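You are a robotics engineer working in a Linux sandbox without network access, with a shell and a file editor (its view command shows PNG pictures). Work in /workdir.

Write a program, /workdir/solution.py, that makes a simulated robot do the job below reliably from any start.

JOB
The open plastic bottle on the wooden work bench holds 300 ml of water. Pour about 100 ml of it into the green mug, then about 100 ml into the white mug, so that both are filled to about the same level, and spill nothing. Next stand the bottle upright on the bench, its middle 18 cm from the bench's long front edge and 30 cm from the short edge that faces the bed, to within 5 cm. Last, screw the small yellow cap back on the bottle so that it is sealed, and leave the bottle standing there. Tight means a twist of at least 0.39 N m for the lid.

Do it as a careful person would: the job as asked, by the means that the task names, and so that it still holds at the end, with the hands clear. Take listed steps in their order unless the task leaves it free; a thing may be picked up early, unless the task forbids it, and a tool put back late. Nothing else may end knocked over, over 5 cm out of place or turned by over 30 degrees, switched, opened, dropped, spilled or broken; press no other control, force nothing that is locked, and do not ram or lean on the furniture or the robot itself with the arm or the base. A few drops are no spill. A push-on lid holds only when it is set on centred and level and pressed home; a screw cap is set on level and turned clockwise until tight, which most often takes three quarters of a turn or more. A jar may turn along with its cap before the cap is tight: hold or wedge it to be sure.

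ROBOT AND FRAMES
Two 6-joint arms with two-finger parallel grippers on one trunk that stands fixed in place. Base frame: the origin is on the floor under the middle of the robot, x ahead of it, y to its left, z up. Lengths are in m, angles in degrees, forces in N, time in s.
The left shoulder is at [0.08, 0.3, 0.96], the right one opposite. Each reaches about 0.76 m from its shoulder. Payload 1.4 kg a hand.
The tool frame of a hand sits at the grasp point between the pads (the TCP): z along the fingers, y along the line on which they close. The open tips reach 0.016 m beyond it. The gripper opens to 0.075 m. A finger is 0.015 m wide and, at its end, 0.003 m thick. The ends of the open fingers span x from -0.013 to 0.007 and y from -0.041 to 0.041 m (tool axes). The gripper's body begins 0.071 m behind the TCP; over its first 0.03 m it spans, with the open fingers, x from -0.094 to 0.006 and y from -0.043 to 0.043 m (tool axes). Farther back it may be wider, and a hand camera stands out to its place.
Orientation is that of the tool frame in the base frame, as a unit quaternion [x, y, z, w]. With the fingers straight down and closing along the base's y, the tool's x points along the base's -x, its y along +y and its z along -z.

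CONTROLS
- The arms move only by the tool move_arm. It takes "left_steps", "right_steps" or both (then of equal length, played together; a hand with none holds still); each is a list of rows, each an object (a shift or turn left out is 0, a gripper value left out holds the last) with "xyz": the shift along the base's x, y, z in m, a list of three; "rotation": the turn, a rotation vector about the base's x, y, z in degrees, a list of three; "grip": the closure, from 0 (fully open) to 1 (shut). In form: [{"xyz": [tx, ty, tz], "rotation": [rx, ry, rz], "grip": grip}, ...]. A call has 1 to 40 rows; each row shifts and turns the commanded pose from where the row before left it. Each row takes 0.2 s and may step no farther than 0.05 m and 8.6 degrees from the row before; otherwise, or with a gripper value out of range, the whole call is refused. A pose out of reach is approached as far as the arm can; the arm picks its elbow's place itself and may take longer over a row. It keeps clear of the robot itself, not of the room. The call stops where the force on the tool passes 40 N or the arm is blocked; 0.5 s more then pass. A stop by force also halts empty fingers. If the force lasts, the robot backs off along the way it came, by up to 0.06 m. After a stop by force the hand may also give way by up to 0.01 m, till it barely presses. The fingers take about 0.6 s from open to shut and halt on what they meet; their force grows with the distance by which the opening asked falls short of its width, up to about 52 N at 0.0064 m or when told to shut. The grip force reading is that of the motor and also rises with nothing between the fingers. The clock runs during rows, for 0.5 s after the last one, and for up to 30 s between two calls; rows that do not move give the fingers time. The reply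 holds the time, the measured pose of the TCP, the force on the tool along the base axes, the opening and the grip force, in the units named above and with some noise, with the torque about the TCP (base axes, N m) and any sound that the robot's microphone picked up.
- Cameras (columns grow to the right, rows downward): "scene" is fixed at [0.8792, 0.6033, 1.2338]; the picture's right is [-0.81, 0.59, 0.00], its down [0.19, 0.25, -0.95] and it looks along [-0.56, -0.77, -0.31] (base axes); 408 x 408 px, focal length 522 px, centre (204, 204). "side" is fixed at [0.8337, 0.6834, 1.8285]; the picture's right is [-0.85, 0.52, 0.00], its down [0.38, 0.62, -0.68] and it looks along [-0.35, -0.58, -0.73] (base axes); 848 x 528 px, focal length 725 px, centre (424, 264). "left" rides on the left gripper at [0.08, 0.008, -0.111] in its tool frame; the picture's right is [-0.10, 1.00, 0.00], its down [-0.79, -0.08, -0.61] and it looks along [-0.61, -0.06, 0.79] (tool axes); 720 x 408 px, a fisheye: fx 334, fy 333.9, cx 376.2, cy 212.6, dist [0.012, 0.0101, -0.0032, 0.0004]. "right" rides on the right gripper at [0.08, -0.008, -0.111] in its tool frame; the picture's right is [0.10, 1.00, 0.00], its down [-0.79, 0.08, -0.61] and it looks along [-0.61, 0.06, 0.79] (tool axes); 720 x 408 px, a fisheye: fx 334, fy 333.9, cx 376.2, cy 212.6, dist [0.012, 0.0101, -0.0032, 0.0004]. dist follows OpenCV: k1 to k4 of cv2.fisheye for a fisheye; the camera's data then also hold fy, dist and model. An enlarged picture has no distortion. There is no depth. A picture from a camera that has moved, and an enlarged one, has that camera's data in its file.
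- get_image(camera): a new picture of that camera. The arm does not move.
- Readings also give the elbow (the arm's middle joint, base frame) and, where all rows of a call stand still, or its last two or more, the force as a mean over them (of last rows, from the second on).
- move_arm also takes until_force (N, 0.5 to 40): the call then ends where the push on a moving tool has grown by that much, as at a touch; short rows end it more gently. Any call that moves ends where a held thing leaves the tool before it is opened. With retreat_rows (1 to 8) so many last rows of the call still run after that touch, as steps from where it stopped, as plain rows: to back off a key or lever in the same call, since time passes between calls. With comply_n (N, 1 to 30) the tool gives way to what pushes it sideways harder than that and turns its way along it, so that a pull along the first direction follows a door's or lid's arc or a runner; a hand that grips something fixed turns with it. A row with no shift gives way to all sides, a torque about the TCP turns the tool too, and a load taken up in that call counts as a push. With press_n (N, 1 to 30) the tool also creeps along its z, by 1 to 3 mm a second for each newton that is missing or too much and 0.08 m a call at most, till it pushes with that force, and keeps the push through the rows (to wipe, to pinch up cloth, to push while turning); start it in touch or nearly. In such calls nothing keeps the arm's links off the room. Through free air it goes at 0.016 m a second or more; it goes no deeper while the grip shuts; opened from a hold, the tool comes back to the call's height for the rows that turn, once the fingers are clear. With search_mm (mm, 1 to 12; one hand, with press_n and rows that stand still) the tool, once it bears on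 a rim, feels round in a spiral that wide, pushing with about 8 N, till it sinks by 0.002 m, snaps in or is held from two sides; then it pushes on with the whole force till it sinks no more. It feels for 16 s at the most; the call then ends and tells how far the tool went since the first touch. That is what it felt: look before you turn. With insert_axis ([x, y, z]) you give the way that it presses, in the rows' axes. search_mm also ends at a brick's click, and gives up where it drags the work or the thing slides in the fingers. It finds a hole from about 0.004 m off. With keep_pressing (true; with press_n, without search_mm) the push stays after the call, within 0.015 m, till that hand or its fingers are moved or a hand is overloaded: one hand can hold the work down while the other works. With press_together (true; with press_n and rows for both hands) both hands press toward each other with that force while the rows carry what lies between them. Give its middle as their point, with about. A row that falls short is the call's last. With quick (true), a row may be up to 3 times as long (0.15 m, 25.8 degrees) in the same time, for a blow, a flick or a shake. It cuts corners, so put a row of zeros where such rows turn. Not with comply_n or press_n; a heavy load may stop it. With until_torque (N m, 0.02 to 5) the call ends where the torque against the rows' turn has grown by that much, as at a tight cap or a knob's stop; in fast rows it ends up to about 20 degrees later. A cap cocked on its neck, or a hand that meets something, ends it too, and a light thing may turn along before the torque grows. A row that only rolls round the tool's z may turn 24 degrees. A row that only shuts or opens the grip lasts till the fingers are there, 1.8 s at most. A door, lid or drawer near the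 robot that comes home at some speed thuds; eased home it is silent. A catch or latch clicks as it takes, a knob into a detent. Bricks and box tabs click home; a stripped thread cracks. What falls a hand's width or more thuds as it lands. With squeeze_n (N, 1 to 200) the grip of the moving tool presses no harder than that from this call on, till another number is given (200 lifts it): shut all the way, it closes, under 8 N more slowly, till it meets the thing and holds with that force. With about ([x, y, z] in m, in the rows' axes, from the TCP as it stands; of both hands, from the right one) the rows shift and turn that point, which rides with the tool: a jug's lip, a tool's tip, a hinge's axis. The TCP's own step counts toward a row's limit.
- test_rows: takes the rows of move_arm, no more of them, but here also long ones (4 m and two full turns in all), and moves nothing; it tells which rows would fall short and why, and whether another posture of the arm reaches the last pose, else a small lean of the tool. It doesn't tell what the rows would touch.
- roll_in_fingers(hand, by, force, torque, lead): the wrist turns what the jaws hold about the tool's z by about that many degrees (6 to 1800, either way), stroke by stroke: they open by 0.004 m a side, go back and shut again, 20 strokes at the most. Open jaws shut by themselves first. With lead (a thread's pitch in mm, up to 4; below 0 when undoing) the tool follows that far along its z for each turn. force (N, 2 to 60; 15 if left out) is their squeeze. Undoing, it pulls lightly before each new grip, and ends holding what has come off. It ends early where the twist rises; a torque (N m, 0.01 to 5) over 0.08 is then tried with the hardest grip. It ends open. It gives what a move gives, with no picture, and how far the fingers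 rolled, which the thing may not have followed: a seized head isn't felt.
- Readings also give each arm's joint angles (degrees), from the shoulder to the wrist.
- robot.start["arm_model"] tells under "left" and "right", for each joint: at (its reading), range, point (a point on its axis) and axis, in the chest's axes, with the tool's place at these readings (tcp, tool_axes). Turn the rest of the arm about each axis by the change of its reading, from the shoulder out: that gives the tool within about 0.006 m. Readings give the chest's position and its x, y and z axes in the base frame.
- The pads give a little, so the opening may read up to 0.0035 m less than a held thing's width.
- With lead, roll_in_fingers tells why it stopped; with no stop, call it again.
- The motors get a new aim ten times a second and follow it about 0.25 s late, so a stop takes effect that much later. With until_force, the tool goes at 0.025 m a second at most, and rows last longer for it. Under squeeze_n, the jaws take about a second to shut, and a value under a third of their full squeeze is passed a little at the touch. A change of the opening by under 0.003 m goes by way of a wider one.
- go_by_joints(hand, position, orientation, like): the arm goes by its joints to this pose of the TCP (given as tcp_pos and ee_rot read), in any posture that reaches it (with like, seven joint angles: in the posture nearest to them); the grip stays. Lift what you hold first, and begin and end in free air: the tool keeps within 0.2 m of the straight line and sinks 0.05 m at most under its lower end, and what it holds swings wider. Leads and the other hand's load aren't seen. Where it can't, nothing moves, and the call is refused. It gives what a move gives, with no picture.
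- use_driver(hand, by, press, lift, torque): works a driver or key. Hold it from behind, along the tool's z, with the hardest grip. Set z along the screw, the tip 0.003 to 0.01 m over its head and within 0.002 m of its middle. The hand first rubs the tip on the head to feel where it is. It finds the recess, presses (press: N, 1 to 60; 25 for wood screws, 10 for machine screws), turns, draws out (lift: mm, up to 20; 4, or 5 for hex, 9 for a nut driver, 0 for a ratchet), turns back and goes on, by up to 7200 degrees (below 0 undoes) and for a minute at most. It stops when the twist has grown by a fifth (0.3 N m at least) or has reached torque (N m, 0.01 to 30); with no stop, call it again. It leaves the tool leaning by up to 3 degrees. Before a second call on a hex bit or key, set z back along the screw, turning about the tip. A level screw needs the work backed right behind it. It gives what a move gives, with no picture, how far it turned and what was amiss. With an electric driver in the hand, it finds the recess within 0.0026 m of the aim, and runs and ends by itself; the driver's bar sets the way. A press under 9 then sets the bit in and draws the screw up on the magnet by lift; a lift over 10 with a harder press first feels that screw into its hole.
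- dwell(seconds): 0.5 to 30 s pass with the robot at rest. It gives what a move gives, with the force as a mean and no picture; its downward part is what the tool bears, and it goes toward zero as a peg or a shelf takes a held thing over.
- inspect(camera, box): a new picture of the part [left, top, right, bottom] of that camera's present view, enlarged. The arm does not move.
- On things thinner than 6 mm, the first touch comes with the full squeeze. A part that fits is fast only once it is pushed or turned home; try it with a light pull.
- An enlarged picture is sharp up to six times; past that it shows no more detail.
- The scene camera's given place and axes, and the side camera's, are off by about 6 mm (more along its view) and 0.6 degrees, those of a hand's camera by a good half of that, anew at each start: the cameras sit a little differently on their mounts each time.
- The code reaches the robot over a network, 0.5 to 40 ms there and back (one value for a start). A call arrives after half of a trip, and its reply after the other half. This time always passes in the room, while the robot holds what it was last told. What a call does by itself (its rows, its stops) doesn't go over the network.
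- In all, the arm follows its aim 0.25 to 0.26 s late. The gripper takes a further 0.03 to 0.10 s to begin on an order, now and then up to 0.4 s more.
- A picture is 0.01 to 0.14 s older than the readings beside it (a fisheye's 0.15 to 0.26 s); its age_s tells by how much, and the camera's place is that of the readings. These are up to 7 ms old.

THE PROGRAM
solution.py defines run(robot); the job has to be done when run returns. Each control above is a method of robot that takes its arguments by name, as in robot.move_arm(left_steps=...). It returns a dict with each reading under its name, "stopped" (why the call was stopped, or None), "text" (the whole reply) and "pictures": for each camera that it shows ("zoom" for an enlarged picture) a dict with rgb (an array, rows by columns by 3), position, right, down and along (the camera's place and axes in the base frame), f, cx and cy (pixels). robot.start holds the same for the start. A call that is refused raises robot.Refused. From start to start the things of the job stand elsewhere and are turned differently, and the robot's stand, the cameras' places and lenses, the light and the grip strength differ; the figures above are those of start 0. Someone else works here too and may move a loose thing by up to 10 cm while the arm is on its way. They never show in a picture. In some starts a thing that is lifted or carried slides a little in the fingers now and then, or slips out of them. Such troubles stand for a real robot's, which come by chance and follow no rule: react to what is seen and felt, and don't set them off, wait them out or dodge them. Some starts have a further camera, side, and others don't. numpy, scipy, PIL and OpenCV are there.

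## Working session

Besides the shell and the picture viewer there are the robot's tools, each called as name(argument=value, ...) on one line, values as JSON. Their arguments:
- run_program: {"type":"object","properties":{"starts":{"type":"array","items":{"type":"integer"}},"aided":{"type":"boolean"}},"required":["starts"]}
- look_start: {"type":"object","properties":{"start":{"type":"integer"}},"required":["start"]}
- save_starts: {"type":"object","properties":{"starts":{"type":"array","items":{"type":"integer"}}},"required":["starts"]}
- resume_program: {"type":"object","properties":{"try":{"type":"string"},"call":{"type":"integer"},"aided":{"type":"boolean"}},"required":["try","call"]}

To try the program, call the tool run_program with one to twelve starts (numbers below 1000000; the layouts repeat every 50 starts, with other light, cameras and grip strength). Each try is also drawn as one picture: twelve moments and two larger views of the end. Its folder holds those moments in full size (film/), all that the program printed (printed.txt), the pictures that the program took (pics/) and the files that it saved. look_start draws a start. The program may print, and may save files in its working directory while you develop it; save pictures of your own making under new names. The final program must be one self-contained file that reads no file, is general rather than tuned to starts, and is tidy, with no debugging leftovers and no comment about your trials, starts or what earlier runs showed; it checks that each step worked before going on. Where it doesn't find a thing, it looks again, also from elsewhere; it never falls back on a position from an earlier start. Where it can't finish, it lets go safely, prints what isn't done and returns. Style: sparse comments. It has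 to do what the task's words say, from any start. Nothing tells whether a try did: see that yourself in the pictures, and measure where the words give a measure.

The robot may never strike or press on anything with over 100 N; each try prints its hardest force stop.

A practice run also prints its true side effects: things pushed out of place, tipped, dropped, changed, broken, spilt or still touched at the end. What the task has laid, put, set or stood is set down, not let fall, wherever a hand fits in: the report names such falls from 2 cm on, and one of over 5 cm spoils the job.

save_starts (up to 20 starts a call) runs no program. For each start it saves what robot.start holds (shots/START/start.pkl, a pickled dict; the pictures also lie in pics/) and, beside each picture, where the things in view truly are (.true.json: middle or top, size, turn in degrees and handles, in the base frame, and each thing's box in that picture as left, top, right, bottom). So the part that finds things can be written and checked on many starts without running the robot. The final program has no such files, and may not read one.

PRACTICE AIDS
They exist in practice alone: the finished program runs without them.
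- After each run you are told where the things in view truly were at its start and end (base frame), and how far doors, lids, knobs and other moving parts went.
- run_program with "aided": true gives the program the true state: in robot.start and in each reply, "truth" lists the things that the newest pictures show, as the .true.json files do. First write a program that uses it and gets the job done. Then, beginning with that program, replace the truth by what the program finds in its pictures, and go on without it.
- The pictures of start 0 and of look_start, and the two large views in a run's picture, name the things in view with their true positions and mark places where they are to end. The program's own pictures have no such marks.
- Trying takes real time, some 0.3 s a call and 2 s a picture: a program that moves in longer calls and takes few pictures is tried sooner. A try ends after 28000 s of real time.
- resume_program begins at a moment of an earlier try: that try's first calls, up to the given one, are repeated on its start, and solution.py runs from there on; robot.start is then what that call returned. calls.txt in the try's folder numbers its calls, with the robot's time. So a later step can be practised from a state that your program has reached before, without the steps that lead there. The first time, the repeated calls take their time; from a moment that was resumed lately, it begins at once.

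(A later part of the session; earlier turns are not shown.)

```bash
        self.carrier, arm.load, arm.held = None, NO_LOAD, arm.held[:0]
        self.let_go(arm)
        say("stood", self.scene.place["bottle"], truth(body, "water bottle"))  #DEV
        self.look_again("bottle")

    def place_bottle(self):
        xy = self.planner.final_place(self.goal)
        if self.carrier or np.linalg.norm(self.scene.place["bottle"] - xy) > 0.01:
            arms = sorted(self.arms, key=lambda arm: arm is not self.carrier)
            holds = {arm: [squared_up(self.hold)] if arm is self.carrier else CARRYING for arm in arms}
            self.take_bottle(first([arm for arm in arms if self.planner.bottle_grips(arm, xy, holds[arm])],
                                   "the bottle's place is out of reach"))
            self.stand_bottle(xy)
        if np.linalg.norm(self.scene.place["bottle"] - self.goal) > 0.043:
            raise Trouble("the bottle does not stand at its place")

    # Pouring

    def fill(self, name):
        planner, body = self.planner, self.body
        earlier = [volume for mug, volume in self.poured.items() if mug != name and volume]
        portion = np.mean([PORTION, *earlier])
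        if self.poured[name] > portion - 6:
            return
        usual = self.carrier or body.arms["right"]
        merits = {arm: planner.pouring(arm, name, squared_up(self.hold) if arm is self.carrier else CARRYING[0])[0]
                  for arm in self.arms}
        if not max(merits.values()):
            raise Trouble(f"there is no way to pour into the {name}")
        arm = max(self.arms, key=lambda arm: merits[arm] * (1.15 if arm is usual else 1))
        self.take_bottle(arm)
        _, way, view = planner.pouring(arm, name, squared_up(self.hold))
        if way is None:
            raise Trouble(f"this grip gives no way to pour into the {name}")
        say("fill", name, arm.side, _, *merits.values(), np.degrees([way.azimuth, way.spin]))  #DEV
        self.travel(arm, planner.carry(arm, way.bottle(0) @ inverse(squared_up(self.hold))), 0.6)
        body.go(body.other(arm), view)
        body.robot.checkpoint("pour", (self, name, way, portion))  #DEV
        pour = Pour(self, name, way)
        try:
            pour.run(portion)
        finally:
            pour.right_bottle()
        body.go(body.other(arm), HOME)

    # The cap

    def take_cap(self):
        body, xy = self.body, self.scene.place["bottle"]
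        options = [(len(grips), (arm, grips[0])) for arm in self.arms for grips in [self.planner.cap_grips(arm)]
                   if grips and self.planner.steadying_grips(body.other(arm), xy, dip_of(grips[0]))]
        arm, grip = first(best_first(options), "the cap is out of reach")
        body.set_grip(arm, 0.055)
        self.travel(arm, body.route(arm, arm.joints_for(backed_off(grip, 0.01, 0.05))))
        cap, pictures = standing(self.scene.place["cap"]), []
        for height, within in ((0.025, 0.003), (0.008, 0.002), (0.0, 0.0008)):
            pictures.append(body.close_up(arm, apply(cap, 0.006 * UP), 0.032))
            cap = self.sight("cap", cap, pictures, 0.25, 0.008)
            grip = cap_grip(cap[:3, 3], yaw_of(grip), dip_of(grip))
            body.line(arm, raised(grip, height), 0.2, within)
        body.set_grip(arm, 0, squeeze_n=40)
        self.capper, self.cap_hold = arm, inverse(arm.tool) @ turned(cap, yaw_of(grip))
        self.cap_hold[1, 3] = 0
        say("cap", arm.side, arm.opening, self.cap_hold[:3, 3], math.degrees(dip_of(grip)), truth(body, "lid"))  #DEV
        self.check_cap_held()
        del self.scene.place["cap"]
        arm.held = np.array([[*apply(self.cap_hold, 0.006 * UP), CAP_RADIUS]])
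        body.line(arm, backed_off(grip, 0.005, 0.03), 0.3, 0.01)
        self.check_cap_held()

    def check_cap_held(self):
        arm = self.capper
        if not 0.026 < arm.opening < 0.035:
            self.scene.place.setdefault("cap", arm.tool[:2, 3])
            self.capper, self.cap_hold, arm.held = None, None, arm.held[:0]
            raise Trouble("the cap is not in the fingers")

    def steady_bottle(self, arm, dip):
        grips = self.planner.steadying_grips(arm, self.scene.place["bottle"], dip)
        self.grip_bottle(arm, first(grips, "there is no room to hold the bottle"), 200)
        self.steadier = arm

    def neck_picture(self, bottle):
        return self.body.close_up(self.capper, apply(bottle, 0.209 * UP), 0.032)

    def seat_cap(self):
        """Lower the cap onto the neck along a narrow helix, so that it finds its way over the rim."""
        body, arm, xy = self.body, self.capper, self.scene.place["bottle"]
        yaws = self.planner.stroke(arm, xy, dip_of(inverse(self.cap_hold)), self.steadier.joints)
        yaw = first(yaws[len(yaws) // 2:], "there is no room at the bottle's neck")
        bottle, pictures = standing(xy), []

        def over_neck(ahead, aside, height):
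            return turned(bottle, yaw) @ pose(np.eye(3), [ahead, aside, BOTTLE_HEIGHT + height]) @ inverse(self.cap_hold)

        self.travel(arm, body.route(arm, arm.joints_for(over_neck(0, 0, 0.04))))
        for ahead in (-0.0015, -0.004, 0.001, -0.0025, 0.0, -0.006, 0.003):
            for height in (0.012, 0.004):
                pictures.append(self.neck_picture(bottle))
                bottle = self.sight("ring", bottle, pictures[-2:], 0.25)
                body.line(arm, over_neck(ahead, 0, height), 0.15, 0.2 * height)
            self.check_cap_held()
            share = np.linspace(0, 1, 36)
            helix = circle_points(0.0035 * np.minimum(ramp(share, 0.1, 0.6), ramp(-share, -1, -0.85)),
                                  0.004 - 0.016 * share, 32 * share)
            body.play(arm, [over_neck(*point) for point in helix])
            pictures.append(self.neck_picture(bottle))
            cap = self.sight("cap", arm.tool @ self.cap_hold, pictures[-1:], 0.0, 0.003)
            sunk = self.sight("ring", bottle, pictures[-1:], 0.0)[2, 3] + BOTTLE_HEIGHT - cap[2, 3]
            say("seat", ahead, sunk, (arm.tool @ self.cap_hold)[:3, 3], truth(body, "lid"), truth(body, "water bottle"))  #DEV
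            if sunk > 0.0045:
                self.cap_on, self.cap_hold, arm.held = (arm.tool @ self.cap_hold)[:3, 3], None, arm.held[:0]
                return
            body.line(arm, over_neck(0, 0, 0.04), 0.15, 0.01)
        raise Trouble("the cap does not go onto the neck")

    def twist(self):
        """The torque on the cap, as the mean of what the two wrists read about the bottle's axis."""
        about = [arm.torque[2] + np.cross(arm.tool[:3, 3] - self.cap_on, arm.force)[2] for arm in (self.capper, self.steadier)]
        self.about = np.array(about)  #DEV
        return (about[0] - about[1]) / 2

    def screw_cap(self):
        """Turn the cap clockwise stroke by stroke, in smaller steps once it resists."""
        body, arm = self.body, self.capper
        yaws = self.planner.stroke(arm, self.cap_on[:2], SCREWING_DIP, self.steadier.joints)
        if len(yaws) < 4:
            raise Trouble("there is no room to turn the cap")
        spare = max(len(yaws) - 13, 0) // 2
        begin, end = yaws[spare], yaws[-1 - spare]
        while self.cap_turned < math.radians(900):
            body.relax(arm)
            body.set_grip(arm, CAP_OPENING)
            swing = np.linspace([yaw_of(arm.tool), dip_of(arm.tool)], [begin, SCREWING_DIP], 12)
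            body.move(arm, body.trace(arm, [cap_grip(self.cap_on, *angles) for angles in swing]), 0.7)
            picture = body.close_up(arm, self.cap_on + 0.003 * UP, 0.032)
            cap = self.sight("cap", pose(np.eye(3), self.cap_on), [picture], 0.2, 0.004)
            self.cap_on = self.cap_on + rot_z(begin) @ ((cap[:3, 3] - self.cap_on) @ rot_z(begin) * [0.2, 1, 1])
            body.settle(arm, cap_grip(self.cap_on, begin, SCREWING_DIP), 0.0012)
            body.set_grip(arm, 0, squeeze_n=200)
            if not 0.026 < arm.opening < 0.035:
                raise Trouble("the fingers have missed the cap")
            yaw = begin
            while yaw > end + 0.01:
                step = min(0.14 if self.twist() < 0.22 else 0.045, yaw - end)
                yaw, self.cap_turned = yaw - step, self.cap_turned + step
                body.move(arm, body.trace(arm, [cap_grip(self.cap_on - 0.003 * UP, yaw, SCREWING_DIP)]), 0.5)
                say("  turn", round(math.degrees(self.cap_turned)), self.twist(), self.about, truth(body, "lid"), truth(body, "water bottle"))  #DEV
                if self.twist() > TIGHT:
                    return
        raise Trouble("the cap does not get tight")

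    def free_hands(self):
        if self.capper and self.cap_hold is None:
            arm, self.capper = self.capper, None
            self.body.relax(arm)
            self.body.set_grip(arm, CAP_OPENING)
            self.body.line(arm, backed_off(arm.tool, 0.01, 0.04), 0.3, 0.01)
            self.body.go(arm, HOME)
        if self.steadier:
            arm, self.steadier = self.steadier, None
            self.let_go(arm)

    def close_bottle(self):
        if self.cap_on is None:
            if not self.capper:
                self.take_cap()
            self.body.go(self.capper, HOME)
            self.steady_bottle(self.body.other(self.capper), dip_of(inverse(self.cap_hold)))
            self.body.robot.checkpoint("seat", self)  #DEV
            self.seat_cap()
        self.screw_cap()
        self.free_hands()
        self.look_again("bottle")

    # Troubles

    def recover(self):
        self.free_hands()
        if "bottle" in self.scene.place:
            for arm in self.free_arms:
                if np.linalg.norm(arm.tool[:3, 3] - apply(standing(self.scene.place["bottle"]), 0.085 * UP)) < 0.06:
                    self.let_go(arm)
        self.look_again()

    def persist(self, step, *arguments):
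        """Do a step; after a trouble, get clear, look again and begin it anew."""
        trouble = None
        for _ in range(3):
            try:
                if isinstance(trouble, Slipped):
                    self.put_down()
                elif trouble and step != self.survey:
                    self.recover()
                return step(*arguments)
            except Trouble as error:
                print(f"Trouble: {error}.")
                say("TROUBLE", len(self.body.robot.log), error)  #DEV
                trouble = error
        raise trouble


class Pour:
    """Tips the bottle over a mug, while the other hand's camera watches the water rise."""

    def __init__(self, job, name, way):
        self.job, self.body, self.name, self.way = job, job.body, name, way
        self.arm, self.watcher = job.carrier, job.body.other(job.carrier)
        self.mug = standing(job.scene.place[name])
        self.tilt, self.drift = 0.0, np.zeros(3)

    def tip(self, tilt, speed):
        """Tip the bottle to this many degrees, and learn how far its mouth then is from where it should be."""
        hold = squared_up(self.job.hold)
        tilts = np.radians(np.linspace(self.tilt, tilt, 2 + int(abs(tilt - self.tilt) / 4))[1:])
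        poses = [moved(self.way.bottle(t) @ inverse(hold), self.drift) for t in tilts]
        self.body.move(self.arm, self.body.trace(self.arm, poses), speed)
        self.tilt = tilt
        miss = apply(self.way.bottle(tilts[-1]) - self.arm.tool @ hold, BOTTLE_HEIGHT * UP)
        self.drift = np.clip(self.drift + 0.5 * (miss - miss.clip(-0.001, 0.001)), -0.02, 0.02)
        self.miss = miss  #DEV

    def volume(self):
        """Millilitres that the mug is seen to hold, or None."""
        picture = self.body.close_up(self.watcher, apply(self.mug, 0.065 * UP), 0.072)
        self.mug = self.job.sight(self.name, self.mug, [picture], 0.2)
        if np.linalg.norm(self.mug[:2, 3] - self.way.mug) > 0.011:
            raise Trouble(f"the {self.name} is not where it was")
        level = water_level(picture, self.mug, bottle_balls(self.arm.tool @ self.job.hold))
        say("  level", self.body.reply["time"], self.tilt, math.degrees(math.acos((self.arm.tool @ self.job.hold)[2, 2])), level and (level - MUG_FLOOR) * ML_PER_METRE, picture.steps.max(), getattr(self, "miss", 0), truth(self.body, "water bottle"))  #DEV
        return None if level is None else (level - MUG_FLOOR) * ML_PER_METRE

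    def trickle(self, portion):
        """Tip on slowly until the water that is under way will make up the portion."""
        job, history = self.job, []
        for count in range(90):
            volume = self.volume()
            if volume is not None:
                history.append((self.body.reply["time"], volume))
                job.poured[self.name] = volume
                job.weigh_in()
            flow = np.clip(np.polyfit(*zip(*history[-4:]), 1)[0], 0, 15) if len(history) > 2 else 4.0
            missing = portion - job.poured[self.name]
            if missing < 0.8 * flow:
                return
            if self.tilt > self.brim_tilt(missing) + 4:
                raise Trouble(f"the water does not show in the {self.name}")
            if count % 4 == 3 and missing > 25:
                job.check_hold()
            self.tip(self.tilt + np.clip((missing - 3 * flow) / 120, 0.08, 0.45), 0.3)

    def brim_tilt(self, more=0.0):
        """The tilt at which the water stands at the bottle's lip, once so much more has run out."""
        return 81.5 + (sum(self.job.poured.values()) + more) / 21

    def run(self, portion):
        self.volume()
        for tilt in (50, 68, 74):
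            self.tip(tilt, 0.5)
            self.job.check_hold()
            self.volume()
        resume = self.brim_tilt() - 2.5
        for _ in range(4):
            self.tip(resume, 0.12)
            self.trickle(portion)
            resume = self.tilt - 1.0
            self.tip(self.tilt - 9, 0.8)
            self.body.wait(2.0)
            volumes = [volume for volume in (self.volume(), self.volume()) if volume is not None]
            self.job.poured[self.name] = np.mean(volumes or [self.job.poured[self.name]])
            if self.job.poured[self.name] > portion - 6:
                print(f"The {self.name} holds about {self.job.poured[self.name]:.0f} ml.")
                return
        raise Trouble(f"the {self.name} is still short of water")

    def right_bottle(self):
        self.tip(0, 0.5)


def run(robot):
    robot = Logged(robot)  #DEV
    job = Job(robot)
    steps = [("find the things", job.survey),
             ("pour into the green mug", job.fill, "green mug"),
             ("pour into the white mug", job.fill, "white mug"),
             ("stand the bottle at its place", job.place_bottle),
             ("screw the cap on", job.close_bottle)]
    try:
        while steps:
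            job.persist(*steps[0][1:])
            steps.pop(0)
            robot.checkpoint(f"step{5 - len(steps)}", job)  #DEV
    except (Trouble, robot.Refused) as error:
        print(f"Giving up: {error}. Not done: {', '.join(step[0] for step in steps)}.")
    finally:  #DEV
        robot.save()  #DEV
E
python3 - <<'E'
s=open('/workdir/src/plan.py').read()
s=s.replace('''class Trouble(Exception):
    pass
''','''class Trouble(Exception):
    pass


class Slipped(Trouble):
    pass
''').replace('''    def relax(''','''    def play(self, arm, poses):
        """Pass through tool poses, one row each."""
        path = self.trace(arm, poses)
        if path is None:
            raise Trouble(f"the {arm.side} arm has no way there")
        self.send({arm: [arm.motor_angles(q) for q in path]})

    def relax(''')
open('/workdir/src/plan.py','w').write(s)
s=open('/workdir/src/ways.py').read()
s=s.replace('''def turned(''','''def dip_of(T):
    return -math.asin(T[2, 2])


def turned(''')
open('/workdir/src/ways.py','w').write(s)
open('/workdir/src/devlog.py','a').write('''def truth(body, name):
    for x in body.reply.get('truth', []):
        if x['name'] == name: return f"<{x['centre']} {x['tilt']} {x['yaw']:.0f}>"
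    return ''
''')
E
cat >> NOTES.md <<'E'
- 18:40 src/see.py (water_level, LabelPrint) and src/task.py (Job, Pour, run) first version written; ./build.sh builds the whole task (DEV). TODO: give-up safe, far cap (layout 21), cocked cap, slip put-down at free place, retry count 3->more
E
cat > tmp/t20.py <<'E'
exec(open('dev.py').read());exec(open('tmp/fake.py').read())
for i in range(int(sys.argv[1]),50,2):
    B=fake(i);PL=Planner(B);S=B.scene;t=time.time();g=S.on_bench(.18,.3)[:2]
    try: xy=PL.final_place(g)
    except Trouble as e: print(i,e);continue
    S.place['bottle']=xy;out=[]
    for a in B.arms.values():
        G=PL.cap_grips(a);H=PL.steadying_grips(B.other(a),xy,dip_of(G[0])) if G else []
        out.append(f'{a.side[0]} set{len(PL.bottle_grips(a,xy,CARRYING[:1])):2d} cap{len(G):3d}'+(f' dip{deg(dip_of(G[0])):.0f} z{H[0][2,3]-.76:.3f} '+str([5*len(PL.stroke(a,xy,d,B.other(a).joints_for(H[0]))) for d in (dip_of(G[0]),SCREWING_DIP)]) if H else ''))
    print(f'{i:2d}',((xy-g)*1000).round(),' | '.join(out),round(time.time()-t),flush=True)
E
(python3 tmp/t20.py 0 > tmp/o0 & python3 tmp/t20.py 1 > tmp/o1; wait; sort -n tmp/o0 tmp/o1); ./build.sh
```

```text
 0 [0. 0.] l set 8 cap102 dip42 z0.072 [70, 70] | r set10 cap  3 dip36 z0.072 [65, 70] 1
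 1 [0. 0.] l set13 cap155 dip42 z0.072 [60, 60] | r set 9 cap  4 dip36 z0.072 [80, 80] 2
 2 [0. 0.] l set10 cap 81 dip42 z0.072 [55, 55] | r set 6 cap 15 dip36 z0.072 [75, 70] 1
 3 [0. 0.] l set 9 cap 85 dip42 z0.072 [80, 80] | r set12 cap  0 1
 4 [0. 0.] l set13 cap155 dip42 z0.072 [70, 70] | r set11 cap  4 dip36 z0.072 [70, 70] 1
 5 [0. 0.] l set10 cap165 dip42 z0.072 [65, 65] | r set 9 cap  3 dip36 z0.072 [80, 80] 1
 6 [0. 0.] l set11 cap 79 dip42 z0.072 [80, 80] | r set11 cap  0 1
 7 [0. 0.] l set 9 cap165 dip42 z0.072 [65, 65] | r set10 cap  3 dip36 z0.072 [65, 65] 2
 8 [0. 0.] l set11 cap 46 dip40 z0.072 [70, 65] | r set10 cap  0 1
 9 [0. 0.] l set10 cap 46 dip40 z0.072 [70, 65] | r set11 cap  0 0
10 [0. 0.] l set13 cap 46 dip40 z0.072 [70, 65] | r set12 cap  0 0
11 [0. 0.] l set11 cap111 dip42 z0.072 [35, 35] | r set 8 cap  5 dip36 z0.072 [70, 65] 1
12 [0. 0.] l set13 cap155 dip42 z0.072 [70, 70] | r set10 cap  4 dip36 z0.072 [70, 70] 1
13 [0. 0.] l set 5 cap 85 dip42 z0.072 [65, 65] | r set 8 cap  0 1
14 [0. 0.] l set 7 cap155 dip42 z0.072 [70, 70] | r set10 cap  4 dip36 z0.072 [125, 115] 1
15 [0. 0.] l set 9 cap 20 dip40 z0.072 [80, 80] | r set11 cap  0 0
16 [0. 0.] l set13 cap176 dip42 z0.072 [70, 70] | r set11 cap 52 dip42 z0.072 [80, 80] 1
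17 [0. 0.] l set10 cap165 dip42 z0.072 [70, 70] | r set10 cap  3 dip36 z0.072 [125, 115] 1
18 [0. 0.] l set10 cap167 dip42 z0.072 [75, 75] | r set 9 cap 39 dip42 z0.072 [75, 75] 1
19 [0. 0.] l set12 cap119 dip42 z0.072 [70, 70] | r set10 cap  0 1
20 [0. 0.] l set 8 cap 74 dip42 z0.072 [70, 70] | r set10 cap  4 dip36 z0.072 [30, 25] 2
21 [0. 0.] l set11 cap  0 | r set 9 cap  0 1
22 [0. 0.] l set13 cap155 dip42 z0.072 [70, 70] | r set13 cap  0 1
23 [0. 0.] l set13 cap111 dip42 z0.072 [75, 75] | r set10 cap  5 dip36 z0.072 [80, 80] 1
24 [0. 0.] l set10 cap171 dip42 z0.072 [70, 70] | r set 9 cap  0 1
25 [0. 0.] l set12 cap 85 dip42 z0.072 [65, 65] | r set 8 cap  0 1
26 [0. 0.] l set 9 cap186 dip42 z0.072 [75, 75] | r set 9 cap 39 dip42 z0.072 [70, 70] 1
27 [0. 0.] l set13 cap155 dip42 z0.072 [70, 70] | r set12 cap  4 dip36 z0.072 [80, 80] 1
28 [0. 0.] l set11 cap 62 dip42 z0.072 [65, 65] | r set 8 cap  0 1
29 [0. 0.] l set 9 cap  9 dip36 z0.072 [70, 65] | r set12 cap  0 0
30 [0. 0.] l set 9 cap  3 dip36 z0.072 [95, 75] | r set10 cap  0 7
31 [0. 0.] l set13 cap111 dip42 z0.072 [75, 75] | r set11 cap  5 dip36 z0.072 [70, 65] 1
32 [0. 0.] l set 8 cap186 dip42 z0.072 [70, 70] | r set 8 cap 39 dip42 z0.072 [125, 125] 1
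33 [0. 0.] l set10 cap141 dip42 z0.072 [70, 70] | r set10 cap  3 dip36 z0.072 [80, 75] 1
34 [0. 0.] l set11 cap165 dip42 z0.072 [115, 115] | r set 8 cap  3 dip36 z0.072 [80, 80] 1
35 [0. 0.] l set12 cap 85 dip42 z0.072 [80, 80] | r set12 cap  0 1
36 [0. 0.] l set10 cap165 dip42 z0.072 [75, 75] | r set11 cap  3 dip36 z0.072 [80, 75] 1
37 [0. 0.] l set10 cap192 dip42 z0.072 [75, 75] | r set 8 cap 52 dip42 z0.072 [135, 135] 1
38 [0. 0.] l set12 cap117 dip42 z0.072 [40, 40] | r set10 cap  3 dip36 z0.072 [80, 80] 2
39 [0. 0.] l set10 cap111 dip42 z0.072 [40, 40] | r set 4 cap 19 dip36 z0.072 [100, 100] 1
40 [0. 0.] l set10 cap119 dip42 z0.072 [70, 70] | r set11 cap  0 1
41 [0. 0.] l set10 cap 45 dip42 z0.072 [75, 75] | r set10 cap  3 dip36 z0.072 [55, 55] 2
42 [0. 0.] l set 8 cap 39 dip42 z0.072 [80, 80] | r set12 cap  0 1
43 [0. 0.] l set 9 cap165 dip42 z0.072 [70, 70] | r set10 cap  3 dip36 z0.072 [55, 50] 2
44 [0. 0.] l set13 cap 46 dip40 z0.072 [70, 65] | r set13 cap  0 0
45 [0. 0.] l set11 cap 61 dip42 z0.072 [75, 75] | r set10 cap 52 dip42 z0.072 [80, 80] 1
46 [0. 0.] l set 9 cap155 dip42 z0.072 [105, 105] | r set 8 cap  4 dip36 z0.072 [70, 70] 2
47 [0. 0.] l set13 cap165 dip42 z0.072 [75, 75] | r set 9 cap  3 dip36 z0.072 [80, 75] 1
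48 [0. 0.] l set11 cap170 dip42 z0.072 [70, 70] | r set 9 cap  0 1
49 [0. 0.] l set12 cap155 dip42 z0.072 [70, 70] | r set10 cap  4 dip36 z0.072 [80, 80] 1
```

```bash
cd /workdir; ls; wc -l src/*.py; cat build.sh
```

```text
__pycache__
build.sh
ck.sh
dev.py
lay.py
mont.py
pics
runs
shots
solution.py
src
start0
tmp
   99 src/arm.py
   49 src/devlog.py
  328 src/find.py
  134 src/kin.py
  175 src/pic.py
  248 src/plan.py
   70 src/see.py
  522 src/task.py
  246 src/ways.py
 1871 total
#!/bin/bash
cd /workdir; cat src/kin.py src/arm.py src/pic.py src/find.py src/plan.py src/ways.py $(ls src/see.py src/task.py 2>/dev/null) src/devlog.py "$@" > solution.py; python3 -m py_compile solution.py
```

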